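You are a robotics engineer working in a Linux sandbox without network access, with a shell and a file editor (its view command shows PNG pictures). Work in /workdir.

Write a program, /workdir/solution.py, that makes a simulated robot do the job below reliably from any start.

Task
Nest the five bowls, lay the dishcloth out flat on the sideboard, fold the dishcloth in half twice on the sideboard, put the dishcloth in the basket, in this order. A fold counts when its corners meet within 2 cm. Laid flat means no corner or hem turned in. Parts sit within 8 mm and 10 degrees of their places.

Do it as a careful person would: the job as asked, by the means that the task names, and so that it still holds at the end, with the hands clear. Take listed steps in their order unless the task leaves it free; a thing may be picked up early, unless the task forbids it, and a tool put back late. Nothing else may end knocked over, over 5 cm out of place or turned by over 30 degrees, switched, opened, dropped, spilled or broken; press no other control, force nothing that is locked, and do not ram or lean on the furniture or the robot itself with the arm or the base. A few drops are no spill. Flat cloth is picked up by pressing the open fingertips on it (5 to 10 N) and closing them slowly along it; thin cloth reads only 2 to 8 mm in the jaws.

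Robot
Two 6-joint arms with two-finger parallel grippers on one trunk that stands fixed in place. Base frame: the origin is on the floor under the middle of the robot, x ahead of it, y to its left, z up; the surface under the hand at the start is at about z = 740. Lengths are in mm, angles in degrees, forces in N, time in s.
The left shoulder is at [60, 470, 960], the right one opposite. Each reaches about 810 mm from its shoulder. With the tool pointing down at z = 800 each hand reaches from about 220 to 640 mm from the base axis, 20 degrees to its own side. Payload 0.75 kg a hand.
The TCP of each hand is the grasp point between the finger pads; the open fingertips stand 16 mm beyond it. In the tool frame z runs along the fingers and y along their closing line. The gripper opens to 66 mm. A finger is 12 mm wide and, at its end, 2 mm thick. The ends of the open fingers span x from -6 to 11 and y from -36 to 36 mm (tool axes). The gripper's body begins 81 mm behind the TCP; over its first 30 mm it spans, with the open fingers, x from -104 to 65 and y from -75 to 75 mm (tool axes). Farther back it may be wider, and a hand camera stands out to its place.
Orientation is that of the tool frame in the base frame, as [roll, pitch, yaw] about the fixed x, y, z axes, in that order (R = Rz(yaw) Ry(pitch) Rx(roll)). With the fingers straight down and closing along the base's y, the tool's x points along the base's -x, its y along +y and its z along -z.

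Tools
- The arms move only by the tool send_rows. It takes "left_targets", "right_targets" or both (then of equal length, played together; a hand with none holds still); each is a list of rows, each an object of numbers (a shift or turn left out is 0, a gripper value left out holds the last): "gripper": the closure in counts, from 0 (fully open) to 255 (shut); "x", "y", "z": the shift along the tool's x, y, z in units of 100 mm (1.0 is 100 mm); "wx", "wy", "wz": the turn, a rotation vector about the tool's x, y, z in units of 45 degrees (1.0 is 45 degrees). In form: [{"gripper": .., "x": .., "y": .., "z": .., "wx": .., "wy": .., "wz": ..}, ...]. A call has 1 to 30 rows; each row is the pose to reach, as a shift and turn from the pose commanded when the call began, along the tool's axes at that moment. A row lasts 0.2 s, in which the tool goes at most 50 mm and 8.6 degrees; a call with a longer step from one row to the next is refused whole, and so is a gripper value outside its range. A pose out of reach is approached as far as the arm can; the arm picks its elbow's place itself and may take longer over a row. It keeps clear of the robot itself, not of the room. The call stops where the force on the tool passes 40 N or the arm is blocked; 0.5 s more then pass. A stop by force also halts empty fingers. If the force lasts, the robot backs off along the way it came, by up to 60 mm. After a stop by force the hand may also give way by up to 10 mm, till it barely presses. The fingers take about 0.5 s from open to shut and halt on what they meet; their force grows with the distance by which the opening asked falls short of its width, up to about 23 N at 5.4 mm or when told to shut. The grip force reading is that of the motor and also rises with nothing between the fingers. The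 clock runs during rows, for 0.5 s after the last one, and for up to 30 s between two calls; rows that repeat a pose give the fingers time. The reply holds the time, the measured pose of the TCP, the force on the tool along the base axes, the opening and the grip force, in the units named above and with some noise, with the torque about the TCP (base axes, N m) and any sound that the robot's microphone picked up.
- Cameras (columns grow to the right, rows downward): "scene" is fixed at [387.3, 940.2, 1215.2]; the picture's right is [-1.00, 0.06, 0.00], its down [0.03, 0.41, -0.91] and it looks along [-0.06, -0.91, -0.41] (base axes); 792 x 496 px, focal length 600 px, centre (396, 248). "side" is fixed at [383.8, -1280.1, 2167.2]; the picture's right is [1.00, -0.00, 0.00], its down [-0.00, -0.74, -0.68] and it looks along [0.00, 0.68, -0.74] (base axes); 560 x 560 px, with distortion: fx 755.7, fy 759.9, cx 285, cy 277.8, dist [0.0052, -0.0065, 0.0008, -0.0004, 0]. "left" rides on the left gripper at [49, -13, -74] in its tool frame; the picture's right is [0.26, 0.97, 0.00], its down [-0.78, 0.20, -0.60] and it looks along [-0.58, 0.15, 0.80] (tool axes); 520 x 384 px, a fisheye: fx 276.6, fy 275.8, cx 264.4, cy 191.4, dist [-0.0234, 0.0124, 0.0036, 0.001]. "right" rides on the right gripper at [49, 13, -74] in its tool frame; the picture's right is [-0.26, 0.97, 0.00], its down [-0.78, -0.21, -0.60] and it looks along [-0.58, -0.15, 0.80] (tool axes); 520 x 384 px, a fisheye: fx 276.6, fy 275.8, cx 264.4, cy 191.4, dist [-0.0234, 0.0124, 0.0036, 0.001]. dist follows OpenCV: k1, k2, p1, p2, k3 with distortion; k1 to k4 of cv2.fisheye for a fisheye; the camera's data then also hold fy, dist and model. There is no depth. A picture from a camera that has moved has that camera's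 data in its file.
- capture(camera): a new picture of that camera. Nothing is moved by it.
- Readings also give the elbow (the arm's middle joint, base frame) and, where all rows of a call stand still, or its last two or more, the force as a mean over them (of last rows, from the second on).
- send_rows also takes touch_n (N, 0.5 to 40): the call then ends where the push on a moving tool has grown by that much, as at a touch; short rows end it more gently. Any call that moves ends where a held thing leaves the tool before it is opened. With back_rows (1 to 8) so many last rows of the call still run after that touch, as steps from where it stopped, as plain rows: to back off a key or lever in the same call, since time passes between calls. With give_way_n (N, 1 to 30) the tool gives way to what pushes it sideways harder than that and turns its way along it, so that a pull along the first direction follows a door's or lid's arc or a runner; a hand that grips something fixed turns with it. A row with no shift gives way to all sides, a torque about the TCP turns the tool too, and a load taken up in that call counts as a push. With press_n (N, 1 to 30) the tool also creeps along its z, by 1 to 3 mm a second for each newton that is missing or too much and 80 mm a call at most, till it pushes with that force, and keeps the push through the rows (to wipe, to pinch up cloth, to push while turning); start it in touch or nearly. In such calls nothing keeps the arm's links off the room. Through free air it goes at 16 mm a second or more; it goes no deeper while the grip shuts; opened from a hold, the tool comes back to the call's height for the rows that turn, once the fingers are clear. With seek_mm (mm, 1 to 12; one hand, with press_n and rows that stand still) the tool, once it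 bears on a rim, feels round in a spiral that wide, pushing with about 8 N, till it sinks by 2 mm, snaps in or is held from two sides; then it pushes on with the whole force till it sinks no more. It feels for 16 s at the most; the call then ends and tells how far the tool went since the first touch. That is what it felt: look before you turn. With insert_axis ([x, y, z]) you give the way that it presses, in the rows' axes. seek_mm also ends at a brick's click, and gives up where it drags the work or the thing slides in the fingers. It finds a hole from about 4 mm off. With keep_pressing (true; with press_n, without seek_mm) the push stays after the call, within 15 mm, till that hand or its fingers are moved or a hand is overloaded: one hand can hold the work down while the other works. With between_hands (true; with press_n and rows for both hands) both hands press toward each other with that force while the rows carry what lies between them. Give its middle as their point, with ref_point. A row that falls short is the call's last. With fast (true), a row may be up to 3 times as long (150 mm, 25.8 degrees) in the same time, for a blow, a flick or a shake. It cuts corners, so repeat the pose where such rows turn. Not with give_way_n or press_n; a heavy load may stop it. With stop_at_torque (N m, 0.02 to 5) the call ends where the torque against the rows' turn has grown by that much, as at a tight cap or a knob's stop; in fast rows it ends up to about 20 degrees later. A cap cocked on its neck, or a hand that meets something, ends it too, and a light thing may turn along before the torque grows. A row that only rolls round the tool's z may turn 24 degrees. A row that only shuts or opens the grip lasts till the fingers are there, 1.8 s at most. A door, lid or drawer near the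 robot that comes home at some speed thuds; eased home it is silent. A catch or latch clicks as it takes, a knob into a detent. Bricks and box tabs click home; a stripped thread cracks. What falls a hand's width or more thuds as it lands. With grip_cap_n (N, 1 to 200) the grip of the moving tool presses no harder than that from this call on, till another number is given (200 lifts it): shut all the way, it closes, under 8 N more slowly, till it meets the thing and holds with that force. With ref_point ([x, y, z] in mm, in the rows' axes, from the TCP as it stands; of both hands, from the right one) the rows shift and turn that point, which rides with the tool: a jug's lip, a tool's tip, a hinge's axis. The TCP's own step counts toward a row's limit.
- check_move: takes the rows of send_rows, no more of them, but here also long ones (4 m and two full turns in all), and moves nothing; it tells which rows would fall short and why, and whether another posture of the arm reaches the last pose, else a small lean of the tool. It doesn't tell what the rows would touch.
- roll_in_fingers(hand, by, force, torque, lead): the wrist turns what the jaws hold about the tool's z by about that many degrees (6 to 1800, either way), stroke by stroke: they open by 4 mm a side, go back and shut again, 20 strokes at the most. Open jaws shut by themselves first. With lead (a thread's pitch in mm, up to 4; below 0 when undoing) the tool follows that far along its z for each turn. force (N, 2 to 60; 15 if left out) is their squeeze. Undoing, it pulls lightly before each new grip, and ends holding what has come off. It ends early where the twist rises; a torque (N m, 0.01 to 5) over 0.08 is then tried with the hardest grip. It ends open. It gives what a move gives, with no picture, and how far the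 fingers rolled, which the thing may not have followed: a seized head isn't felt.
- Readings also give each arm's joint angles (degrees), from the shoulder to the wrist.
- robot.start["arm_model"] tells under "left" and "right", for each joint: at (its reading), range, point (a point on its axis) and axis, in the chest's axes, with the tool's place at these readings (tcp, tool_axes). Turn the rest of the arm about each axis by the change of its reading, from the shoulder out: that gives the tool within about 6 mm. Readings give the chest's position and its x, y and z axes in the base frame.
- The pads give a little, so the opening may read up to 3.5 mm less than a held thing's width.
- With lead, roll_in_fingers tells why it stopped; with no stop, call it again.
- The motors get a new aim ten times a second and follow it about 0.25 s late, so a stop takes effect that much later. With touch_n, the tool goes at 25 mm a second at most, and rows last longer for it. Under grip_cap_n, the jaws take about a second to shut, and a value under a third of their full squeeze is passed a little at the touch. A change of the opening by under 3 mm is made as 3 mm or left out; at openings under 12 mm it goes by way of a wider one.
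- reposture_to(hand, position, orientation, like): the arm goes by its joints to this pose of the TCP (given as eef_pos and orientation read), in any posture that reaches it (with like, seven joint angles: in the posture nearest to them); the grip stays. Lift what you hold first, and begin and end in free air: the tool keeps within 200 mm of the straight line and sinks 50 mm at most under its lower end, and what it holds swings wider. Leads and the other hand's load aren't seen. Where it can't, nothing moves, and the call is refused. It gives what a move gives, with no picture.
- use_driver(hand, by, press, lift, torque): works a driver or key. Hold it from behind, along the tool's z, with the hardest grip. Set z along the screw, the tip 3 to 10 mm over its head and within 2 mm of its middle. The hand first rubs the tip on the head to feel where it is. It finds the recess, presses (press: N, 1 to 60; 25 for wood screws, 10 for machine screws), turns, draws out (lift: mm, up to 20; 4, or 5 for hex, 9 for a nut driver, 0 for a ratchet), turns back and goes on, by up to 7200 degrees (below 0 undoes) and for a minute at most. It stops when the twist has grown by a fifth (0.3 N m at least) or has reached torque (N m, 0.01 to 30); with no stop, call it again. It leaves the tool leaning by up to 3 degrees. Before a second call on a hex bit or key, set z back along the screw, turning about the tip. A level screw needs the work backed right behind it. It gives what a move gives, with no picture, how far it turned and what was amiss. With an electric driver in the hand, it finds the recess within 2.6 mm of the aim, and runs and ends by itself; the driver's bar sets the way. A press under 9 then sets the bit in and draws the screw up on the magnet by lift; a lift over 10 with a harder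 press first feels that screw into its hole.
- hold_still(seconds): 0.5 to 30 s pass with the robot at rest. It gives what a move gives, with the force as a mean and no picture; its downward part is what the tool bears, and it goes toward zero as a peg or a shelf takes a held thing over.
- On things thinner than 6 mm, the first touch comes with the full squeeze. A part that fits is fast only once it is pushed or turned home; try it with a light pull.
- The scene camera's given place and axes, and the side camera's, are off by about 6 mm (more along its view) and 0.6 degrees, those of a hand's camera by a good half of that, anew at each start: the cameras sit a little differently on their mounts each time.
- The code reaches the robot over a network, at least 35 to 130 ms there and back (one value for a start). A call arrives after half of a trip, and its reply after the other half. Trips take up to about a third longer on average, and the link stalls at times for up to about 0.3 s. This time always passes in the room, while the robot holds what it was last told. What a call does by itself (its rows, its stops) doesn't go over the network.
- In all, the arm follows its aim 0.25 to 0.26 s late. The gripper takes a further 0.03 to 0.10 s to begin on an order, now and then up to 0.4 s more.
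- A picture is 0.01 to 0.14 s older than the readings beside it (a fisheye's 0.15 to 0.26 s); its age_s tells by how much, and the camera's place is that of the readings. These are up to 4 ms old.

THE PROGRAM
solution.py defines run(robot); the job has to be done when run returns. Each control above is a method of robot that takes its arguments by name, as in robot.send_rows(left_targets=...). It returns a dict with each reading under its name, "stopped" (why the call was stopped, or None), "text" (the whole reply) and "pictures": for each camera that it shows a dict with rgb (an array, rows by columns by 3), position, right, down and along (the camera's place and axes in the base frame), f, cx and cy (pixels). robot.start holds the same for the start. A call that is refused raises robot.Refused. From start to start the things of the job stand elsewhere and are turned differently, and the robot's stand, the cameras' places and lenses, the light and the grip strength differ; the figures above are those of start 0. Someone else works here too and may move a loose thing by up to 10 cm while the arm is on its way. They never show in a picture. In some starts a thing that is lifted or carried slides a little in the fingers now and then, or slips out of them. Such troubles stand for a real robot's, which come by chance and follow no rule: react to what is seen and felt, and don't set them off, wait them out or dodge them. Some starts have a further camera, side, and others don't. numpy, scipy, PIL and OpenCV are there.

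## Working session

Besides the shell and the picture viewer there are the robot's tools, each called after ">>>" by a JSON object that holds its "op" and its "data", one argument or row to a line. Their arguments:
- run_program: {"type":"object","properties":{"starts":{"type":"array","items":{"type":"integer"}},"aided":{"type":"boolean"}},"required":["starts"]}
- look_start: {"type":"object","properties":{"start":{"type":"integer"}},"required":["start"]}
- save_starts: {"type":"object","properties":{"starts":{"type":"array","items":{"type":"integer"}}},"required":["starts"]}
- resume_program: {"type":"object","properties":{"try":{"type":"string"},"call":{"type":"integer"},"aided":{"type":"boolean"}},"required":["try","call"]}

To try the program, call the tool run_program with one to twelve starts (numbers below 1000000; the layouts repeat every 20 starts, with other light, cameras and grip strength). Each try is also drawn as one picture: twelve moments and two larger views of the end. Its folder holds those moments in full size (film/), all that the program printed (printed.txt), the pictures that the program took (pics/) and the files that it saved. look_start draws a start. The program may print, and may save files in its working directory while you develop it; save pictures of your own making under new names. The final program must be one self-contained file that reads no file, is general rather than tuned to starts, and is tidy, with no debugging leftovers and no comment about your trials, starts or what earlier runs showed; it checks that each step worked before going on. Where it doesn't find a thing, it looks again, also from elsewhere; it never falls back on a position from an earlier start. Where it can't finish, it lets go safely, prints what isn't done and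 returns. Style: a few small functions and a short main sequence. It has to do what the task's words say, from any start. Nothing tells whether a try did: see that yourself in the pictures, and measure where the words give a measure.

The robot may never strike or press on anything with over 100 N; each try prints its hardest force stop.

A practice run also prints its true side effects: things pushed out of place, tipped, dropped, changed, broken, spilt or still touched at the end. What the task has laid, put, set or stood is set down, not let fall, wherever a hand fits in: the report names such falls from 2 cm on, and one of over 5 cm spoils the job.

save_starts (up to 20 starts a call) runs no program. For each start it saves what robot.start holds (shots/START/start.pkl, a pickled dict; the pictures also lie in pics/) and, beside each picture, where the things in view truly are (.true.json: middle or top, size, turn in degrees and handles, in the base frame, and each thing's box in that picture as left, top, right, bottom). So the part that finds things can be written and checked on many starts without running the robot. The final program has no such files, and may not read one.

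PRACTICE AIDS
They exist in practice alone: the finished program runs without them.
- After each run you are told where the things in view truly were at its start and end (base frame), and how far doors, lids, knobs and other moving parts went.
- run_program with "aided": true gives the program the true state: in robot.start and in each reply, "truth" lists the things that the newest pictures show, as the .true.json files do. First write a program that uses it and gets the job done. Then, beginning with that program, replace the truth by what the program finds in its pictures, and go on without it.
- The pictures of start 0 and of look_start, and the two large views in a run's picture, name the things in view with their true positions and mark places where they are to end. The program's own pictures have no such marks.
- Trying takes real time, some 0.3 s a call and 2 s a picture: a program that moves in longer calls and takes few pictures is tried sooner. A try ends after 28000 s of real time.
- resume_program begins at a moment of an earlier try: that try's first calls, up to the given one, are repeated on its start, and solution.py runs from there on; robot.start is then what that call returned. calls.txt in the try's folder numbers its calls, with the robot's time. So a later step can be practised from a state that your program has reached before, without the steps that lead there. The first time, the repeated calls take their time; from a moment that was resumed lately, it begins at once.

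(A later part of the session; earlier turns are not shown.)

```bash
cd /workdir && cat src/3_view.py src/5_cloth_view.py src/7_main.py
```

```text
# ---------------------------------------------------------------- pictures

FINGER_CORNER = np.array([9.0, 33.0, 15.0])   # an open finger's corner nearest to the camera
FINGER_HULL = np.array([[10, -1, 16], [-2, -1, 16], [10, 3, 16], [23, 18, -40], [30, 22, -50],
                        [30, -1, -50], [-17, -1, -55], [-12, 0, -80], [10, 30, -75]], float)


class View:
    """A hand camera's picture, with the arm's state when it was taken."""

    def __init__(self, picture, arm):
        self.arm, self.joints, self.width = arm, arm.joints, arm.width
        self.rgb = cv2.GaussianBlur(picture["rgb"].astype(np.float32), (0, 0), 0.7)
        hue, self.saturation, self.value = cv2.split(cv2.cvtColor(self.rgb, cv2.COLOR_RGB2HSV))
        self.hue = np.where(hue > 300, hue - 360, hue)
        self.focal = np.array([picture["f"], picture["fy"]])
        self.centre = np.array([picture["cx"], picture["cy"]])
        self.bend = np.r_[np.array(picture["dist"])[::-1], 1.0]
        self.place()

    def place(self):
        """Work out the camera's pose from the arm's present calibration."""
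        tcp, axes, _ = self.arm.chain(self.joints + self.arm.offset)
        self.tool = tcp, axes
        self.eye, self.axes = tcp + axes @ self.arm.mount[0], axes @ self.arm.mount[1]

    def pixels(self, points):
        local = (points - self.eye) @ self.axes
        angle = np.arctan2(np.linalg.norm(local[..., :2], axis=-1), local[..., 2])[..., None]
        return unit(local[..., :2]) * angle * np.polyval(self.bend, angle ** 2) * self.focal + self.centre

    def sights(self, pixels):
        """Directions of the pixels in the camera's own axes."""
        plane = (pixels - self.centre) / self.focal
        angle = bent = np.linalg.norm(plane, axis=-1, keepdims=True)
        for _ in range(4):
            angle = bent / np.polyval(self.bend, angle ** 2)
        return np.concatenate([unit(plane) * np.sin(angle), np.cos(angle)], axis=-1)

    def on_level(self, pixels, height=0.0):
        rays = self.sights(pixels) @ self.axes.T
        return self.eye + rays * (TOP + height - self.eye[2]) / np.minimum(rays[..., 2:], -1e-3)

    def tool_pixels(self, points):
        return self.pixels(self.tool[0] + points @ self.tool[1].T)

    def hidden(self):
        """Mask of the picture's border and of what the fingers cover."""
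        mask = np.ones(self.value.shape, np.uint8)
        mask[2:-2, 2:-2] = self.value[2:-2, 2:-2] < 12
        share = np.linspace(0, 1, 12)[:, None, None, None]
        for side in (-1, 1):
            hull = (FINGER_HULL + [0, self.width / 2, 0]) * [1, side, 1]
            lines = (hull[:, None] * share + hull * (1 - share)).reshape(-1, 3)
            cv2.fillConvexPoly(mask, cv2.convexHull(self.tool_pixels(lines).astype(np.int32)), 1)
        return grow(mask, 3)

    def coloured(self, low, high, least, most=1.0):
        """Mask of a range of hue and saturation."""
        return ((self.hue >= low) & (self.hue <= high) & (self.saturation >= least)
                & (self.saturation <= most) & (self.value > 20))

    def outline(self, contour, barred):
        """Sub-pixel sights along a contour, off the barred mask, weighted by the edge's sharpness."""
        along = np.roll(contour, -4, 0) - np.roll(contour, 4, 0)
        keep = ~barred[contour[:, 1], contour[:, 0]] & (np.arange(len(contour)) % 3 == 0)
        points, across = contour[keep], unit(along[keep, ::-1] * [-1.0, 1.0])
        if len(points) < 8:
            return np.zeros((0, 3)), np.zeros(0)
        steps = np.arange(-3, 3.1, 0.25)
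        profile = sample(self.rgb, points[:, None] + across[:, None] * steps[:, None])
        slope = np.linalg.norm(profile[:, 4:] - profile[:, :-4], axis=2)
        peak = np.maximum(slope - 0.85 * slope.max(1, keepdims=True), 0) + 1e-9
        shift = peak @ steps[2:-2] / peak.sum(1)
        return self.sights(points + across * shift[:, None]), np.clip(slope.max(1) / 15, 0.1, 1)


def sample(image, pixels):
    pixels = pixels.astype(np.float32)
    return cv2.remap(image, pixels[..., 0], pixels[..., 1], cv2.INTER_LINEAR)


def disc(radius):
    return cv2.getStructuringElement(cv2.MORPH_ELLIPSE, (2 * radius + 1,) * 2)


def grow(mask, radius):
    return cv2.dilate(mask.astype(np.uint8), disc(radius)) > 0


def shrink(mask, radius):
    return cv2.erode(mask.astype(np.uint8), disc(radius)) > 0


def contours(mask, least_area):
    """Outer contours of a mask, the largest first."""
    found, _ = cv2.findContours(mask.astype(np.uint8), cv2.RETR_EXTERNAL, cv2.CHAIN_APPROX_NONE)
    found = sorted(found, key=cv2.contourArea, reverse=True)
    return [contour[:, 0] for contour in found if cv2.contourArea(contour) >= least_area]


# ---------------------------------------------------------------- seeing the bowls

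class Bowl:
    """A bowl of the set: a cone's frustum of known size and colour, and where its foot is."""

    def __init__(self, name, rim, height, foot, colour):
        self.name, self.rim, self.height, self.colour = name, rim, height, colour
        self.flare = (rim - foot) / height
        self.place = None

    def blob(self, view, within):
        """Contour of the largest patch of its colour near its place (anywhere, if that is unknown)."""
        mask = shrink(grow(view.coloured(*self.colour), 1), 1)
        best, best_size = None, 0.0
        for contour in contours(mask, 120):
            middle = view.on_level(contour.mean(0), 0.7 * self.height)
            if self.place is not None and np.linalg.norm((middle - self.place)[:2]) > within:
                continue
            filled = cv2.fillPoly(np.zeros(mask.shape, np.uint8), [contour], 1)
            size = (cv2.distanceTransform(filled, cv2.DIST_L2, 3).max()
                    * np.linalg.norm(middle - view.eye) / view.focal[0])
            if best_size < size < 1.6 * self.rim and size > (0.25 if within < 99 else 0.62) * self.rim:
                best, best_size = contour, size
        return best

    def barred(self, view, bowls):
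        """Mask of where the fingers or a bowl that stands elsewhere may cut its outline."""
        mask = view.hidden()
        for other in bowls:
            if other is not self and np.linalg.norm((other.place - self.place)[:2]) > 25:
                mask |= grow(shrink(view.coloured(*other.colour), 2), 4)
        return mask

    def sightings(self, view, bowls, within):
        """Sights along its outline, and their weights."""
        contour = self.blob(view, within)
        if contour is None:
            return np.zeros((0, 3)), np.zeros(0)
        return view.outline(contour, self.barred(view, bowls))

    def misses(self, view, sights, foot, axes=np.eye(3)):
        """By how many pixels the sights pass outside its silhouette, with its foot there."""
        eye, rays = (view.eye - foot) @ axes, sights @ view.axes.T @ axes
        drift = rays[:, :2] / np.minimum(rays[:, 2:], -0.02)
        start, pace = eye[:2] - drift * eye[2], np.linalg.norm(drift, axis=1) + 1e-9
        along = (start * drift).sum(1) / pace
        aside = np.sqrt(np.maximum((start ** 2).sum(1) - along ** 2, 0))
        ratio = np.minimum(self.flare / pace, 0.9999)
        height = np.clip((aside * ratio / np.sqrt(1 - ratio ** 2) - along) / pace, 0, self.height)
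        point = start + drift * height[:, None]
        gap = np.linalg.norm(point, axis=1) - self.rim + self.flare * (self.height - height)
        distance = np.hypot(np.linalg.norm(point - eye[:2], axis=1), eye[2] - height)
        return gap / np.hypot(1, (unit(point) * drift).sum(1)) / distance * view.focal[0]


def bowl_set():
    """The five bowls, the largest first."""
    return [Bowl("blue", 55.7, 50.3, 46.2, (196, 240, 0.30)),
            Bowl("green", 47.7, 46.4, 37.8, (76, 160, 0.30)),
            Bowl("yellow", 40.2, 42.5, 30.8, (34, 64, 0.68)),
            Bowl("orange", 32.2, 38.6, 22.9, (14, 31, 0.72)),
            Bowl("red", 24.4, 34.8, 14.8, (-14, 12, 0.63))]


# ---------------------------------------------------------------- calibration

SURVEY = {  # fingertip place, yaw, lean and its heading: varied enough to tell the joints apart
    "right": [((380, -280, 960), 0, 0, 0), ((430, -90, 950), 90, 40, 90), ((380, 30, 975), 60, 25, 80),
              ((335, 20, 970), 20, 38, 80), ((370, 70, 895), 45, 35, 70), ((420, 90, 870), 90, 35, 70),
              ((370, -60, 885), 90, 0, 0), ((430, -30, 850), 0, 20, 0)],
    "left": [((365, 120, 900), -30, 22, -70), ((435, 150, 900), 60, 25, 90), ((405, 170, 925), 20, 22, 90),
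             ((470, 260, 935), 0, -15, 0), ((435, 325, 875), -70, 20, -90), ((385, 255, 865), 0, 20, 0),
             ((400, 200, 865), -90, 0, 0), ((370, 250, 980), 0, 0, 0)]}
WOOD = (16, 44, 0.27, 0.68)


def finger_corners(views):
    """Pixels of the two open fingers' corners: the dark shapes that stay put in all the views."""
    steady = np.percentile([view.value for view in views], 75, axis=0).astype(np.float32)
    corners = []
    for side in (-1, 1):
        corner = FINGER_CORNER * [1, side, 1]
        expected, beyond = views[0].tool_pixels(np.array([corner, corner + [1.2, -0.6 * side, 0.6]]))
        left, top = expected.astype(int) - 40
        window = cv2.resize(steady[top:top + 100, left:left + 80], None, fx=4, fy=4)
        split, _ = cv2.threshold(window.astype(np.uint8), 0, 1, cv2.THRESH_OTSU)
        split = (np.median(window[window <= split]) + np.percentile(window[window > split], 15)) / 2
        contour = contours(window < split, 0)[0]
        ahead = contour @ unit(beyond - expected)
        corners.append((contour[ahead > ahead.max() - 2].mean(0) - 1.5) / 4 + (left, top))
    return np.array(corners)


def board_sightings(view, bowls):
    """Sights along the outline of the bare wood."""
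    barred = view.hidden()
    for bowl in bowls:
        barred |= grow(shrink(view.coloured(*bowl.colour), 1), 6)
    found = [view.outline(contour, barred)[0] for contour in contours(shrink(grow(
        view.coloured(*WOOD), 1), 1), 1500)]
    sights = np.vstack(found + [np.zeros((0, 3))])
    rays = sights @ view.axes.T
    points = view.eye + rays * (TOP - view.eye[2]) / np.minimum(rays[:, 2:], -1e-3)
    near = (np.linalg.norm(points - view.eye, axis=1) < 550) & (abs(points[:, 1]) < 420)
    return sights[near], points[near, 0]


def commonest(values, low, high):
    marks = np.arange(low, high)
    return float(marks[np.argmax([(abs(values - mark) < 3).sum() for mark in marks])])


def adjust(body, bowls, views, nominal, corners, state, within, scales):
    """Fit joint offsets, camera mounts, the bowls' places and the top's edges to all the views."""
    def apply(x):
        for arm, part in zip(body.arms, (x[:12], x[12:24])):
            arm.offset = part[:6]
            arm.mount = (nominal[arm][0] + part[6:9], nominal[arm][1] @ turn(part[9:]))
        for bowl, xy in zip(bowls, x[24:34].reshape(5, 2)):
            bowl.place = at(xy)
        body.front, body.wall = x[34:]
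        for view in views:
            view.place()

    def residuals(x):
        apply(x)
        parts = []
        for arm in body.arms:
            view = next(view for view in views if view.arm is arm)
            miss = view.tool_pixels(FINGER_CORNER * [[1, -1, 1], [1, 1, 1]]) - corners[arm]
            parts += [miss.ravel() / 2] * 60
        parts += [bowl.misses(view, sights, bowl.place) * weight for view, bowl, sights, weight in rims]
        for view, edge, sights in edges:
            normal = unit(np.cross([0, 1, 0], at((x[34 + edge], 0)) - view.eye))
            parts.append(0.6 * view.focal[0] * sights @ view.axes.T @ normal)
        return np.concatenate(parts)

    apply(state)
    rims = [(view, bowl, *bowl.sightings(view, bowls, within)) for view in views for bowl in bowls]
    wood = [(view, *board_sightings(view, bowls)) for view in views]
    depths = np.concatenate([xs for _, _, xs in wood])
    state = np.r_[state[:34], commonest(depths, 200, 320), commonest(depths, 580, 700)]
    edges = [(view, edge, sights[abs(xs - state[34 + edge]) < within / 4])
             for view, sights, xs in wood for edge in (0, 1) if within < 60]
    spread = np.r_[np.tile([3, 2, 2, 6, 3, 5, 5, 5, 5, 0.35, 0.35, 0.35], 2), np.full(12, 40.0)]
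    state = fit(residuals, np.r_[np.zeros(24), state[24:]], spread, scales, state)
    apply(state)
    return state


def calibrate(body, bowls, views):
    nominal = {arm: arm.mount for arm in body.arms}
    corners = {arm: finger_corners([view for view in views if view.arm is arm]) for arm in body.arms}
    places = []
    for bowl in bowls:
        blobs = [(view, bowl.blob(view, np.inf)) for view in views]
        seen = [view.on_level(blob.mean(0), 0.7 * bowl.height) for view, blob in blobs if blob is not None]
        if len(seen) < 2:
            raise Unfinished(f"the {bowl.name} bowl was not found")
        places += list(np.median(seen, axis=0)[:2])
    state = np.r_[np.zeros(24), places, 0, 0]
    for within, scales in ((90, np.geomspace(30, 3, 8)), (50, (3, 2, 1.5, 1)), (30, [0.7] * 6)):
        state = adjust(body, bowls, views, nominal, corners, state, within, scales)


def survey(body):
    """Pictures of the sideboard from both hands in varied postures."""
    views = []
    for arm in (body.right, body.left):
        for place, *angles in SURVEY[arm.name]:
            body.go({arm: [(np.array(place, float), pointing(*angles))]}, rest=2, width=OPEN)
            arm.sag = arm.sag + 0.3 * (arm.aim - arm.joints)
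            views.append(body.look(arm))
        if arm is body.right:
            body.go({arm: [body.park_pose(arm)]})
    return views


# ---------------------------------------------------------------- seeing the cloth and the basket

LENGTH, BREADTH = 360.0, 280.0                # of the cloth
BASKET = np.array([271.0, 221.0, 43.0])       # its rim's length, breadth and height
CHECK = 20.0                                  # side of the cloth's checks; it creases along their borders


def nearest_border(view, point, heading):
    """The border between checks that passes a point most closely, across a heading; None if unclear."""
    along, aside = np.meshgrid(np.arange(-40, 40.0), np.arange(-14, 15.0, 2))
    hidden = view.hidden().astype(np.float32)
    redness = np.log((view.rgb[..., 0] + 5) / (view.rgb[..., 1] + 5))
    best = 0.0
    for slant in np.arange(-0.3, 0.31, 0.06):
        pixels = view.pixels(point + (along + slant * aside)[..., None] * level(heading)
                             + aside[..., None] * level(heading + 90))
        weight = (1 - sample(hidden, pixels)) * np.cos(along * np.pi / 82)
        values = sample(redness, pixels)
        values -= (values * weight).sum(1, keepdims=True) / (weight.sum(1, keepdims=True) + 1e-6)
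        wave = (values * weight * np.exp(1j * np.pi * along / CHECK)).sum()
        clarity = abs(wave) / np.sqrt((values ** 2 * weight).sum() * weight.sum() + 1e-6)
        if clarity > best:
            best, offset = clarity, (np.angle(wave) / np.pi * CHECK) % CHECK - CHECK / 2
    return point + offset * level(heading) if best > 0.4 else None


class Plan:
    """A view laid out on a level over the sideboard, a pixel to the mm, and the cloth in it."""
    LOW, SIZE = np.array([200, -560]), (480, 1000)

    def __init__(self, view, body, height=3.0):
        self.view, self.height = view, height
        xy = np.moveaxis(np.indices(self.SIZE), 0, -1) + self.LOW
        pixels = view.pixels(np.dstack([xy, np.full(self.SIZE, TOP + height)]))
        self.seen = sample((~view.hidden()).astype(np.float32), pixels) > 0.9
        logs = np.log(sample(view.rgb, pixels) + 4)
        self.redness, self.warmth = logs[..., 0] - logs[..., 1], logs[..., 1] - logs[..., 2]
        board = self.seen & (xy[..., 0] > body.front + 3) & (xy[..., 0] < body.wall - 3)
        for bowl_height in (0, 50):
            spots = xy + (view.eye[:2] - xy) * (bowl_height - height) / (view.eye[2] - TOP - height)
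            board &= np.linalg.norm(spots - body.bowls[0].place[:2], axis=-1) > 62
        checks = shrink(board & (self.redness - self.warmth > 0.36), 2)
        self.cloth = np.zeros(self.SIZE, bool)
        if checks.sum() > 500:
            cool = board & (self.warmth < np.median(self.warmth[checks]) + 0.14)
            near = cv2.distanceTransform((~checks).astype(np.uint8), cv2.DIST_L2, 3) < 42
            _, labels = cv2.connectedComponents(grow(shrink(cool & near, 2), 2).astype(np.uint8))
            self.cloth = (np.bincount(labels[checks], minlength=labels.max() + 1) > 200)[labels] & (labels > 0)
        self.points = np.argwhere(self.cloth) + self.LOW

    def probe(self, image, points):
        return sample(image.astype(np.float32), np.atleast_2d(points[..., :2] - self.LOW)[..., ::-1])

    def shows(self, point):
        """Whether all is in view for some way round a point."""
        return self.probe(shrink(self.seen, 8), point[None, None]).item() > 0.5

    def edge(self, point, heading):
        """Where the cloth ends on the way from a point of it toward a heading."""
        along, aside = np.meshgrid(np.arange(0, 220.0), np.arange(-12, 13.0, 3))
        band = point + along[..., None] * level(heading) + aside[..., None] * level(heading + 90)
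        return point + np.median(self.probe(self.cloth, band).sum(1)) * level(heading)

    def corner(self, heading):
        """The cloth's outermost point toward a heading."""
        reach = self.points @ level(heading)[:2]
        return at(self.points[reach > reach.max() - 2].mean(0) + 2 * level(heading)[:2], self.height)

    def basket(self):
        """Middle and heading of the basket, whose wicker is yellower than the wood; None if not seen."""
        yellowness = cv2.GaussianBlur(self.warmth - self.redness, (0, 0), 1.5)
        bare = self.seen & ~grow(self.cloth, 4)
        wood, wicker = np.percentile(yellowness[bare & (self.warmth > 0.25)], (15, 90))
        votes = np.clip(3 * (yellowness - wood) / (wicker - wood + 1e-6) - 1.3, -1, 1) * bare
        best, found = 0.3, None
        for heading in range(-20, 21, 2):
            outline = cv2.boxPoints(((150, 170), tuple(BASKET[1::-1]), -heading)) * 16
            stencil = cv2.fillPoly(np.zeros((340, 300), np.float32), [outline.astype(np.int32)], 1, shift=4)
            scores = cv2.matchTemplate(votes.astype(np.float32), stencil / stencil.sum(), cv2.TM_CCORR)
            if scores.max() > best:
                best = scores.max()
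                found = at(self.LOW + np.unravel_index(scores.argmax(), scores.shape) + (170, 150)), heading
        return found


def find_cloth(body):
    """A plan that shows the cloth, from over the middle of the sideboard or else from its ends."""
    for arm, xy in ((body.right, (410, -50)), (body.left, (410, 150)), (body.right, (410, -280))):
        plan = Plan(overlook(body, arm, at(xy), 360), body)
        if len(plan.points) > 5000:
            return plan
    raise Unfinished("the dishcloth was not found")


def see_corner(body, heading, guess):
    """The cloth's corner toward a heading, looked at from over it, and the plan that shows it."""
    for _ in range(4):
        plan = Plan(overlook(body, body.left if heading > 0 else body.right, guess, 260), body)
        corner = (plan if len(plan.points) > 2000 else find_cloth(body)).corner(heading)
        trace("corner", heading, guess[:2].round(), corner[:2].round(), plan.shows(corner), truly(body, corner))
        if plan.shows(corner) and apart(corner, guess) < 70:
            return corner, plan
        guess = corner
    raise Mishap("a corner of the dishcloth could not be seen")


def find_basket(body):
    """Middle and heading of the basket, looked at from over it."""
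    point = at((440, -330))
    for other in (at((440, -220)), at((380, -400)), at((500, -330)), point):
        found = Plan(overlook(body, body.right, point - [25, 0, 0], 310), body, BASKET[2]).basket()
        trace("basket", found)
        if found and apart(found[0], point) < 50:
            return found
        point = found[0] if found else other
    raise Unfinished("the basket was not found")


# ---------------------------------------------------------------- the job

def do_job(body):
    for arm in body.arms:
        body.begin(arm)
    calibrate(body, body.bowls, survey(body))
    trace([arm.offset.round(1).tolist() for arm in body.arms], round(body.front, 1), round(body.wall, 1))
    nest_bowls(body)
    make_room(body)
    checkpoint(body, "slid")
    corners = lay_flat(body)
    checkpoint(body, "flat", corners)
    fold_once(body, corners)
    checkpoint(body, "fold1")
    fold_again(body)
    checkpoint(body, "fold2")
    put_in_basket(body)


def run(robot):
    body = Body(robot)
    try:
        do_job(body)
    except (Unfinished, robot.Refused) as why:
        trace("UNFINISHED", why)
        print(f"Not done: {why}.")
    let_go(body, body.arms)
```

```bash
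cd /workdir && cat src/6_cloth.py
```

```text
# ---------------------------------------------------------------- laying the cloth flat

FLAT = at((420, 5))                           # middle of the cloth when it lies spread
OUTWARD = (135, -135, -45, 45)                # to its corners: near left, near right, far right, far left


def touching(point, yaw, lean, heading):
    """Pose in which the lower edge of the leaning fingertips is at the point's height."""
    return point + UP * 5.5 * np.sin(np.radians(abs(lean))), pointing(yaw, lean, heading)


def draw(body, corners):
    """Press a fingertip on each of the corners {index: place} and slide it to where it belongs."""
    starts, ends = {}, {}
    for index, corner in corners.items():
        arm, out = body.left if OUTWARD[index] > 0 else body.right, level(OUTWARD[index])
        goal = FLAT + np.sign(out) * (BREADTH / 2, LENGTH / 2, 0) + 3 * out
        start, end = (at(point - 24 * out, 2) for point in (corner, goal))
        farthest = max(start, end, key=lambda point: apart(point, arm.points[0]))
        away = bearing(farthest - arm.points[0])
        lean = next((lean for lean in (0, 10, 20, 30) if arm.ease(touching(farthest, away, lean, away)) > 14), 35)
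        starts[arm], ends[arm] = touching(start, away, lean, away), touching(end, away, lean, away)
        travel(body, arm, shifted(starts[arm], 45 * UP), clearance=55, width=12, rest=0)
    body.go(raised(starts, 14), speed=80, tolerance=1.5)
    body.go(raised(starts, 2), speed=40, rest=0)
    body.go(raised(starts, 0), press=6)
    body.go(raised(ends, 0), press=6, speed=40, rest=2)
    body.go(raised(ends, 70), speed=70, rest=0)


def raised(poses, height):
    """Routes that take the hands to so high over their poses."""
    return {arm: [shifted(pose, height * UP)] for arm, pose in poses.items()}


def lies_flat(corners, plans):
    """Whether the cloth is as long, broad and large as it can be, and where it was drawn to."""
    sides = [apart(corners[i], corners[(i + 1) % 4]) for i in range(4)]
    area = np.any([plan.cloth for plan in plans], axis=0).sum() / (LENGTH * BREADTH)
    diagonals = [apart(corners[i], corners[i + 2]) for i in range(2)]
    trace("flat?", np.round(sides), np.round(diagonals), round(area, 3), truly(body=None))
    return (min(np.array(sides) - 2 * (LENGTH, BREADTH)) > -11 and area > 0.91
            and min(diagonals) > np.hypot(LENGTH, BREADTH) - 12 and apart(np.mean(corners, axis=0), FLAT) < 20)


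def lay_flat(body):
    """Draw the corners out, singly and then against each other, till the cloth lies flat; its corners."""
    plan = find_cloth(body)
    corners = [plan.corner(heading) for heading in OUTWARD]
    for count, indices in enumerate([(2,), (3,), (0,)] + [(3, 1), (2, 0)] * 5):
        if count >= 6:
            corners, plans = map(list, zip(*[see_corner(body, *each) for each in zip(OUTWARD, corners)]))
            if lies_flat(corners, plans + [find_cloth(body)]):
                return corners
        else:
            for index in indices:
                corners[index], _ = see_corner(body, OUTWARD[index], corners[index])
        draw(body, {index: corners[index] for index in indices})
        trace("drawn", indices, truly(body))
        for index in indices:
            corners[index] = FLAT + np.sign(level(OUTWARD[index])) * (BREADTH / 2, LENGTH / 2, 0)
    raise Unfinished("the dishcloth would not lie flat")


# ---------------------------------------------------------------- pinching it up

def roll_of(axes):
    """By how many degrees the fingers' closing line is off level."""
    return np.degrees(np.arcsin(axes[2, 1]))


def press_level(body, poses, force, free):
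    """Bear down with a force beyond the free loads, rolling each hand till both its fingertips bear."""
    goals, push = dict(poses), dict.fromkeys(poses, 0.6 * force)
    for _ in range(6):
        commands = {}
        for arm, goal in goals.items():
            commands[arm], arm.aim, arm.lead = arm.commands_along([goal] * 2, push[arm])
        body.send(commands)
        rolls = {arm: roll_of(arm.pose[1]) for arm in poses}
        lacks = {arm: force - (arm.load - free[arm]) for arm in poses}
        if max(map(abs, rolls.values())) < 0.3 and max(lacks.values()) < 1:
            break
        for arm, (tip, axes) in goals.items():
            if abs(rolls[arm]) >= 0.3:
                goals[arm] = tip, turn(-rolls[arm] * unit(np.cross(axes[:, 1], UP))) @ axes
            push[arm] += 0.7 * max(lacks[arm], 0)
    trace("press", [((arm.pose[0] - poses[arm][0]).round(1).tolist(), round(arm.load - free[arm], 1), round(rolls[arm], 2)) for arm in poses])


def ease_off(body, arms, height):
    """Raise pressing fingertips by a small height, with the elbow: the shoulder moves only in jerks."""
    goals = {arm: arm.pose[0][2] + height for arm in arms}
    for arm in arms:
        arm.aim, arm.lead = arm.joints, np.zeros(6)
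    for _ in range(7):
        lacks = {arm: goals[arm] - arm.pose[0][2] for arm in arms}
        trace("ease", [(round(height - lacks[arm], 1), round(roll_of(arm.pose[1]), 1)) for arm in arms])
        if max(lacks.values()) < 0.7:
            break
        for arm in arms:
            if lacks[arm] >= 0.7:
                jacobian = arm.chain(arm.joints + arm.offset)[2][2:, 2:]
                arm.aim = arm.aim + np.r_[0, 0, np.linalg.solve(jacobian, [min(lacks[arm], 2), 0, 0, 0])]
        body.send({arm: [arm.aim + arm.sag] * 2 for arm in arms})


def close_slowly(body, arms, width):
    """Close the fingers to an opening at 40 mm a second; False if the robot stopped that."""
    return body.fingers(arms, width, rows=max(2, round((max(arm.width for arm in arms) - width) / 8)))


def gather(body, poses, force, halfway):
    """Pinch up a ridge: press, close half way so that all layers buckle, ease off and shut."""
    arms = list(poses)
    body.go(raised(poses, 14), speed=80, tolerance=1.2)
    body.go(raised(poses, 4), speed=30)
    free = {arm: arm.load for arm in arms}
    for _ in range(3):
        press_level(body, poses, force, free)
        close_slowly(body, arms, halfway)
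        if max(arm.width for arm in arms) < halfway + 6:
            break
    trace("closed", [(arm.width, round(arm.load - free[arm], 1)) for arm in arms], truly(body))
    if halfway:
        ease_off(body, arms, V['rise'])
        for _ in range(3):
            if close_slowly(body, arms, 0):
                break
    trace("shut", [arm.width for arm in arms], truly(body))
    if not all(arm.holding for arm in arms):
        raise Mishap("the fingers did not catch the dishcloth")


def release(body, arms):
    """Open the fingers a little and draw them back along themselves."""
    body.fingers(arms, 18)
    body.go({arm: [shifted(arm.goal, -55 * arm.goal[1][:, 2])] for arm in arms}, speed=60, rest=0)


# ---------------------------------------------------------------- folding it

STRIP = at((338, -50))                        # where the hands lay down the first crease
QUARTER = at((435, -10))                      # and the second


def hem_grip(body, arm, near, far):
    """Hover over the middle of the hem between two corners; the pose for pinching it there."""
    along = bearing(far - near)
    inward = along - 90 * arm.side
    middle = (near + far) / 2 + 19 * level(inward)
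    travel(body, arm, shifted(touching(middle, inward - 11, 8, inward - 11), 45 * UP), 60, width=41, rest=2)
    view = body.look(arm)
    hem, border = Plan(view, body).edge(middle, inward + 180), nearest_border(view, middle, along)
    trace("hem", arm.name, round(apart(hem, middle), 1), None if border is None else (border - middle).round(1), truly(body))
    if abs(apart(hem, middle) - 19) > 14:
        raise Mishap("the dishcloth is no longer where it was laid")
    spot = (middle if border is None else border) + (19 - apart(hem, middle)) * level(inward)
    return touching(at(spot, 2), inward - 11, 8, inward - 11)


def fold_once(body, corners):
    """Lift the cloth by the middles of its short hems, so that it hangs in half, and lay it down."""
    poses = {body.right: hem_grip(body, body.right, corners[1], corners[2]),
             body.left: hem_grip(body, body.left, corners[0], corners[3])}
    gather(body, poses, 9, 0)
    left, right = (poses[arm][0] for arm in body.arms)

    def station(middle, height, roll):
        return {arm: (at(middle + [0, arm.side * (apart(left, right) / 2 + 1.5), 0], height),
                      turn([0, -roll, 0]) @ pointing(-90 * arm.side, 8, -90 * arm.side)) for arm in body.arms}

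    carry(body, [station((left + right) / 2, 150, 0), station(STRIP + [150, 0, 0], 145, 10)], tolerance=2.5)
    body.robot.hold_still(seconds=1)
    trace("hang", truly(body))
    carry(body, [station(STRIP + [ahead, 0, 0], height, roll) for ahead, height, roll in (
        (145, 130, 12), (115, 110, 15), (62, 68, 25), (18, 24, 32), (0, 10, 32))], speed=60)
    trace("low", [(arm.pose[0] - arm.goal[0]).round(1).tolist() for arm in body.arms], truly(body))
    release(body, body.arms)


def strip_grips(body):
    """Look the once folded cloth over; the poses for pinching its middle line with both hands."""
    left, right = (see_corner(body, 45 * side, STRIP + [130, side * LENGTH / 2, 0])[0] for side in (1, -1))
    heading = bearing(left - right) - 90
    middle = at((left + right) / 2 - 55 * level(heading), 4)
    plan = Plan(overlook(body, body.right, middle, 220), body)
    hem = plan.edge(middle, heading)
    breadth = apart(hem, plan.edge(middle, heading + 180))
    trace("FOLD1", round(apart(left, right)), round(breadth), round(heading, 1), truly(body))
    if abs(apart(left, right) - LENGTH) > 25 or abs(breadth - BREADTH / 2) > 25:
        raise Mishap("the first fold did not come out even")
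    poses = {}
    for arm, inside, lean in ((body.right, 22, 0), (body.left, 112, 33)):
        spot = hem - inside * level(heading)
        border = nearest_border(plan.view, spot, heading + 90)
        trace("border", None if border is None else (border - spot).round(1))
        poses[arm] = touching((spot if border is None else border) + 5 * level(heading), heading, lean, heading)
    return poses


def fold_again(body):
    """Lift the strip by its middle line, turn it and draw it back on over the front edge."""
    left, right = body.arms
    poses = strip_grips(body)
    travel(body, right, shifted(poses[right], 30 * UP), clearance=60, width=OPEN)
    travel(body, left, shifted(poses[left], np.array([0, 130, 40])), clearance=60, width=OPEN, rest=0)
    body.go({left: [shifted(poses[left], 30 * UP)]}, speed=90)
    gather(body, poses, 5, V['half'])
    near, far = poses[left][0], poses[right][0]
    middle, facing = (near + far) / 2, bearing(far - near)

    def station(xy, height, heading, left_lean, right_lean, roll=0):
        reach = (apart(near, far) / 2 + 1.5) * level(heading)
        return {arm: (at(xy, height) - arm.side * reach, turn([0, roll, 0]) @ pointing(heading, lean, heading))
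                for arm, lean in ((left, left_lean), (right, right_lean))}

    x, y, gap = *QUARTER[:2], body.front - 19
    carry(body, [station(middle, 30, facing, 33, 0), station(middle - [20, 0, 0], 100, facing, 33, 0),
                 station(middle - [45, 10, 0], 195, facing - 10, 33, -2), station((355, y - 25), 195, -45, 30, -10),
                 station((320, y - 10), 195, -70, 28, -20), station((gap, y), 195, -90, 25, -22)], tolerance=2.5)
    body.robot.hold_still(seconds=1)
    trace("hang", truly(body))
    carry(body, [station((ahead, y), height, -90, 25, -22, roll) for ahead, height, roll in (
        (gap, 125, 0), (290, 75, 15), (340, 35, 24), (x - 30, 16, 20))], speed=60)
    carry(body, [station((x, y), 11, -90, 25, -22, 5)], speed=40, tolerance=2)
    trace("low", [(arm.pose[0] - arm.goal[0]).round(1).tolist() for arm in body.arms], truly(body))
    release(body, body.arms)


# ---------------------------------------------------------------- putting it in the basket

def quarter_outline(body, point, height):
    """Plan of the twice folded cloth near a point, and its middle, if its outline is a tidy quarter."""
    plan = Plan(overlook(body, body.right, point - [20, 10, 0], 280), body, height)
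    if len(plan.points) < 5000:
        raise Mishap("the folded dishcloth is not where it was laid")
    middle, sides, angle = cv2.minAreaRect(plan.points.astype(np.float32))
    trace("QUARTER", np.round(middle), np.round(sides), round(angle), len(plan.points), truly(body))
    if abs(np.sort(sides) - (BREADTH / 2, LENGTH / 2)).max() > 30:
        raise Mishap("the second fold did not come out even")
    return plan, at(middle), angle


def crease_pose(point, heading, roll=0, lean=15):
    """Pose of the right hand with its fingers closing across a crease that faces a heading."""
    return point, turn(roll * level(heading + 90)) @ pointing(heading + 90, lean, heading + 90)


def take_quarter(body):
    """Take the quarter by the faces of the ridge that stands along its crease; the crease's heading."""
    arm = body.right
    plan, middle, angle = quarter_outline(body, QUARTER - [70, 0, 0], 5)
    heading = (angle + 45) % 90 - 45
    crease = Plan(plan.view, body, 24).edge(middle, heading) - 6 * level(heading)
    trace("crease", crease.round(), round(heading, 1))
    pose = crease_pose(at(crease, 11), heading, 8)
    travel(body, arm, shifted(pose, 45 * UP), clearance=70, width=40, rest=0)
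    body.go({arm: [shifted(pose, 22 * UP)]}, speed=60, tolerance=1.5)
    body.go({arm: [pose]}, speed=40, tolerance=1.5)
    trace("over", (arm.pose[0] - arm.goal[0]).round(1), truly(body))
    for _ in range(3):
        if close_slowly(body, [arm], 0):
            break
    trace("shut", arm.width, truly(body))
    if not arm.holding:
        raise Mishap("the fingers did not catch the dishcloth")
    return heading


def put_in_basket(body):
    """Swing the quarter round on the sideboard and draw it, crease first, over the basket's rim."""
    arm = body.right
    basket, turned = find_basket(body)
    facing = take_quarter(body)
    heading = turned - 90
    start, lane = at(arm.pose[0]), basket - 10 * level(turned)
    entry = lane - 150 * level(heading) + 25 * level(turned)
    swing = heading - 6 - facing
    pivot = (start + entry) / 2 + np.cross(UP, entry - start) / (2 * np.tan(np.radians(swing / 2)))
    stations = [crease_pose(at(pivot + turn(share * swing * UP) @ (start - pivot), height), facing + share * swing)
                for share, height in ((0.08, 20), (0.25, 35), (0.5, 50), (0.75, 70), (1, 78))]
    stations += [crease_pose(at(lane + ahead * level(heading) + aside * level(turned), height), heading, 0, lean)
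                 for ahead, aside, height, lean in ((-70, 16, 78, 10), (0, 8, 68, 10), (45, 2, 35, 5), (66, 0, 14, 0))]
    carry(body, [{arm: pose} for pose in stations[:-1]], speed=50, tolerance=3)
    carry(body, [{arm: stations[-1]}], speed=50)
    trace("low", (arm.pose[0] - arm.goal[0]).round(1), truly(body))
    release(body, [arm])
    middle = quarter_outline(body, basket, 12)[1]
    if apart(middle, basket) > 35:
        raise Unfinished("the dishcloth is not wholly in the basket")
```

```bash
cd /workdir && cat dev/hook.py dev/n17.py dev/n1.py dev/t11.py dev/build.sh
```

```text
# ---- development hook
import pickle, os, sys, traceback, time, re
_LOG=[]; _T=[0.0]; _B=[0]; _TR=open('trace.txt','w'); _TAP=[None]; _VIEWS=[]; _CMD=[]
np.set_printoptions(linewidth=200,suppress=True)
def trace(*a): a=(str(a[0]),)+a[1:]; print('%.0f #%d'%(_T[0],len(_LOG)+_B[0]),re.sub(r'np\.(?:float|int)\d+\(([^)]*)\)',r'\1',' '.join(map(str,a))),file=_TR,flush=True); a[0] in V.get('shots',()) and _TAP[0].capture(camera='scene')
class Tap:
    def __init__(s,robot): s.robot=robot; s.start=robot.start; s.Refused=robot.Refused; s.truth=robot.start.get('truth'); _TAP[0]=s; s.cloth=None
    def __getattr__(s,n):
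        def f(**k):
            r=getattr(s.robot,n)(**k)
            _T[0]=r.get('t',_T[0]); s.truth=r.get('truth',s.truth)
            s.cloth=next((t for t in s.truth or [] if t['name']=='dishcloth'),s.cloth)
            _LOG.append((n,{a:b for a,b in k.items() if 'targets' not in a},{a:b for a,b in r.items() if a!='pictures'}))
            if r.get('stopped') or n!='capture':
                extra=[l for l in r['text'].split('\n') if not l.startswith(('t:','left_','right_','chest')) and 'joints allow' not in l and not l.startswith('stops so far') and 'mean' not in l]
                if extra: trace('!!',n,' | '.join(extra)[:200])
            return r
        return f
def truly(body=None,point=None):
    t=_TAP[0].cloth
    if t is None: return ''
    T=np.array(t['own_corners'])
    if point is not None:
        i=np.linalg.norm(T[:,:2]-point[:2],axis=1).argmin(); return 'err%d %s'%(i,(point-T[i])[:2].round().astype(int).tolist())
    spread=max(np.linalg.norm(p-q) for p in T for q in T); I=lambda x:np.round(x).astype(int).tolist()
    if spread<90: s='SPREAD %.1f at %s %s'%(spread,I(T.mean(0)),I(T-T.mean(0)))
    elif max(np.linalg.norm(T[3]-T[0]),np.linalg.norm(T[2]-T[1]))<90: s='GAPS %s %s NL %s NR %s'%(I(T[3]-T[0]),I(T[2]-T[1]),I(T[0]),I(T[1]))
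    else: s=str(I(T))
    return '| %s top %d open %.2f'%(s,t['top_z'],t['lies_open'])
_look=Body.look
def _look2(self,arm):
    v=_look(self,arm); _VIEWS.append((len(_LOG),arm.name,v.joints,v.width,v.eye,v.axes,v.tool)); return v
Body.look=_look2
def scene(body): body.robot.capture(camera='scene')
def checkpoint(body,name,*things):
    st=dict(call=len(_LOG)+_B[0],arms=[dict(a.__dict__) for a in body.arms],front=body.front,wall=body.wall,bowls=[b.place for b in body.bowls],things=things)
    pickle.dump(st,open(name+'.pkl','wb')); trace('checkpoint',name,truly())
def restore(robot,path):
    st=pickle.load(open(path,'rb')); body=Body.__new__(Body); body.robot=robot
    body.arms=tuple(Arm.__new__(Arm) for _ in range(2)); body.left,body.right=body.arms
    for a,d in zip(body.arms,st['arms']): a.__dict__.update(d)
    body.front,body.wall=st['front'],st['wall']; _B[0]=st['call']; body.bowls=bowl_set()
    for b,p in zip(body.bowls,st['bowls']): b.place=p
    return body,st['things']
_send=Body.send
def _send2(self,commands,grip=None,**o):
    r=_send(self,commands,grip,**o)
    for a in commands: _CMD.append((len(_LOG)+_B[0],a.name,a.command,a.aim,a.joints,a.force,a.width))
    return r
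Body.send=_send2
main=run
def run(robot):
    try:
        vary(robot); main(Tap(robot))
    except Exception:
        trace(traceback.format_exc()[-900:]); print(traceback.format_exc()[-300:])
    pickle.dump((_LOG,_VIEWS),open('log.pkl','wb')); pickle.dump(_CMD,open('cmd.pkl','wb'))
def lot(robot,n): return int(robot.start['pictures']['scene']['rgb'].astype(int).sum())%n if 'scene' in robot.start.get('pictures',{}) else 0
V={}
def here(): return int(os.getcwd().split('start')[-1].split('_')[0].split('/')[0])
def resumed(robot,batch,name):
    trace(os.getcwd(),time.time()); return restore(robot,'/workdir/runs/%s_start%d/%s.pkl'%(batch,here(),name))
def vary(robot): V.update(shots=('hang','hover','low','QUARTER','scooped','rim'))
def true_corners(): return np.array(_TAP[0].cloth['own_corners'])
def crease_hold(point,lean=25,roll=25):
    """Right hand on the first crease: its tips swung along it by lean, and toward the hems by roll."""
    return point,turn([lean,0,0])@turn([0,-roll,0])@pointing(90)
def corner_hold(point,dip=38,roll=90):
    """Left hand on the strip's end: closing along x at roll 0, from above and below at roll 90."""
    return point,pointing(-90,90-dip,-90)@turn([0,0,180+roll])
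def scoop(body,arm,pose,opening=44):
    """Close on a crease from an opening, the lower fingertip staying at the pose's height."""
    def at_width(width,height=0): return shifted(pose,(height+abs(pose[1][2,1])*width/2)*UP)
    travel(body,arm,at_width(opening,40),clearance=70,width=opening,rest=0)
    body.go({arm:[at_width(opening,12)]},speed=60,tolerance=1.2)
    body.go({arm:[at_width(opening)]},speed=30,tolerance=1.5); body.look(arm)
    widths=np.linspace(opening,0,7)[1:]
    commands,arm.aim,arm.lead=arm.commands_along([at_width(width) for width in widths],0)
    body.send({arm:commands},list(widths)); body.fingers([arm],0,rows=2)
    trace('scooped',arm.width,(arm.pose[0]-pose[0]).round(1),truly(body)); body.look(arm)
    if not arm.holding: raise Mishap('the fingers did not catch the dishcloth')
def raise_end(body):
    left,right=body.arms
    plan=Plan(overlook(body,left,STRIP+[14+10,LENGTH/2-10,0],200),body)
    end=plan.edge(STRIP+[14+35,LENGTH/2-50,0],90); crease=Plan(plan.view,body,14).edge(end-[0,18,0],180)
    trace('crease',end.round(1),crease.round(1),truly(body))
    spot=at(crease+[12,0,0],5)
    travel(body,left,(at((400,330),170),pointing()),rest=0)
    scoop(body,right,crease_hold(spot))
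    carry(body,[{right:crease_hold(at(spot+[dx,dy,0],h),lean,roll)} for dx,dy,h,lean,roll in ((5,-2,30,28,15),(25,-12,90,38,0),(45,-35,150,50,-3),(50,-55,190,60,0),(50,-68,188,60,0))],speed=60,tolerance=1.5)
def take_corner(body):
    left,right=body.arms
    top=right.pose[0]; guess=top+[-10,75,-100]
    u=np.array([0,0.79,0.61]); v=np.array([0,0.61,-0.79])
    for offset,dip in (((0,0,75),58),((0,40,25),38)):
        travel(body,left,corner_hold(guess+offset,dip,0),clearance=150 if dip>50 else 0,width=OPEN,rest=2); body.look(left)
        trace('hanging',(true_corners()[[0,3]]-top).round(1).tolist())
    corner=true_corners()[[0,3]].mean(0)
    grip=corner-19*u-15*v; grip[0]+=3
    pose=corner_hold(grip,38,0)
    body.go({left:[shifted(pose,30*u)]},speed=60,rest=0)
    body.go({left:[pose]},speed=40,tolerance=1.5)
    for _ in range(3):
        if close_slowly(body,[left],0): break
    trace('in',left.width,(left.pose[0]-grip).round(1),((true_corners()[[0,3]]-left.pose[0])@np.array([u,v]).T).round(1).tolist(),truly(body)); body.look(left)
    arm=grip-top; D=np.linalg.norm(arm)
    carry(body,[{right:crease_hold(top+[-0.5*a,0.3*a,0.5*a],60+a/9,a/9),left:corner_hold(top+[-0.5*a,0.3*a,0.5*a]+D*(unit(arm)*np.cos(np.radians(a))+np.sin(np.radians(a))*level(0)),38,a)} for a in (20,40,60,75,90)],speed=60)
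    trace('spread',round(D),round(arm@u),truly(body))
    return D
def lay_over(body,D):
    left,right=body.arms
    def station(y,h,lean,dip,x=350,roll=5,rise=0):
        return {right:crease_hold(at((x,y),h+rise),lean,roll),left:corner_hold(at((x+D,y),h),dip)}
    carry(body,[station(130,300,85,45),station(195,356,95,48)],speed=80,tolerance=2)
    trace('hang',right.pose[0].round(),left.pose[0].round(),truly(body))
    checkpoint(body,'hang',D)
    carry(body,[station(125,336,95,48),station(55,316,95,48),station(15,290,92,46),station(-25,255,90,44),station(-75,205,85,42),station(-92,180,80,38)],speed=70); trace('z',truly(body))
    y=80
    carry(body,[station(y-158+160*np.sin(np.radians(a)),12+166*np.cos(np.radians(a)),lean,38,roll=roll) for a,lean,roll in ((15,68,0),(35,52,-3),(55,38,0),(72,30,8))],speed=60,tolerance=1.5)
    trace('hover',left.pose[0].round(),truly(body)); body.look(left)
    base=true_corners()[[1,2]].mean(0); x=base[0]-15-D; y=base[1]-16
    carry(body,[station(y-2,35,26,38,x,12,5)],speed=50,tolerance=1.5); trace('z',left.pose[0].round(),truly(body)); body.look(left)
    carry(body,[station(y,14,25,38,x,15,8)],speed=40,tolerance=1.5); trace('low',left.pose[0].round(),truly(body)); body.look(left); body.look(right)
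    body.go({left:[shifted(left.goal,3*UP)]},width=10,rest=3); trace('open',truly(body))
    body.go({left:[shifted(left.goal,np.array([0,d,h])) for d,h in ((22,2),(40,20),(50,70))]},speed=40); trace('out',truly(body))
    release(body,[right])
    checkpoint(body,'fold2')
    travel(body,left,(at((400,330),170),pointing()),rest=0)
    return at((x+55,y-70))
def to_basket(body,point):
    arm=body.right
    basket,turned=find_basket(body)
    plan,middle,angle=quarter_outline(body,point,5)
    heading=(angle+45)%90-135
    crease=Plan(plan.view,body,14).edge(middle,heading)
    trace('crease2',crease.round(),round(heading,1))
    def hold(point,heading,lean): return point,pointing(heading+90,lean,heading+180)
    spot=at(crease-12*level(heading),5)
    scoop(body,arm,hold(spot,heading,30))
    ahead=level(turned-90)
    way=[hold(at(spot+12*level(heading),25),heading,35),hold(at((spot+basket-150*ahead)/2+[12,0,0],50),turned-90,35)]
    way+=[hold(at(basket+d*ahead+[aside,0,0],h),turned-90,lean) for d,aside,h,lean in ((-150,8,78,30),(-70,5,78,30),(0,0,68,22),(48,0,38,8),(72,0,14,0))]
    carry(body,[{arm:p} for p in way[:4]],speed=50); trace('rim',truly(body))
    carry(body,[{arm:p} for p in way[4:6]],speed=50,tolerance=3); trace('rim',truly(body))
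    carry(body,[{arm:way[6]}],speed=50); trace('low',truly(body))
    release(body,[arm]); quarter_outline(body,basket,12)
def job(body):
    raise_end(body)
    to_basket(body,lay_over(body,take_corner(body)))
def main(robot):
    body,_=resumed(robot,'070','fold1')
    try: job(body)
    except Unfinished as why: trace('UNFINISHED',why)
def vary(robot):
    k=lot(robot,1009)
    V.update([dict(w1=41,f1=9,half1=0),dict(w1=66,f1=5,half1=33)][k%2])
    V['rise']=np.roll([7,9,11,13],k//2%4).tolist()
    V['shots']=('hang','low','FOLD1','QUARTER')
from views import *
ims=[]
for run,names in (('088_start115',('311_left.png','313_left.png','343_left.png')),('085_start115',('319_left.png',))):
  vs,log=views(run)
  for v in vs:
    if v.path[-12:] in names:
        lg=np.log(v.rgb+4); red,warm=lg[...,0]-lg[...,1],lg[...,1]-lg[...,2]
        c=np.s_[0:260,120:400]
        ims.append(np.vstack([v.raw[c],cv2.applyColorMap(np.clip((red-warm+0.2)[c]*255/0.8,0,255).astype(np.uint8),cv2.COLORMAP_JET)[...,::-1],cv2.applyColorMap(np.clip((warm+0.2)[c]*255/0.8,0,255).astype(np.uint8),cv2.COLORMAP_JET)[...,::-1]]))
save('/workdir/v/a.jpg',ims,4)
#!/bin/sh
cd /workdir; cat src/[1-8]_*.py dev/hook.py dev/$1 > solution.py; python3 -m py_compile solution.py; python3 -m pyflakes solution.py 2>/dev/null | grep -v "imported but\|redefinition"; date
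```

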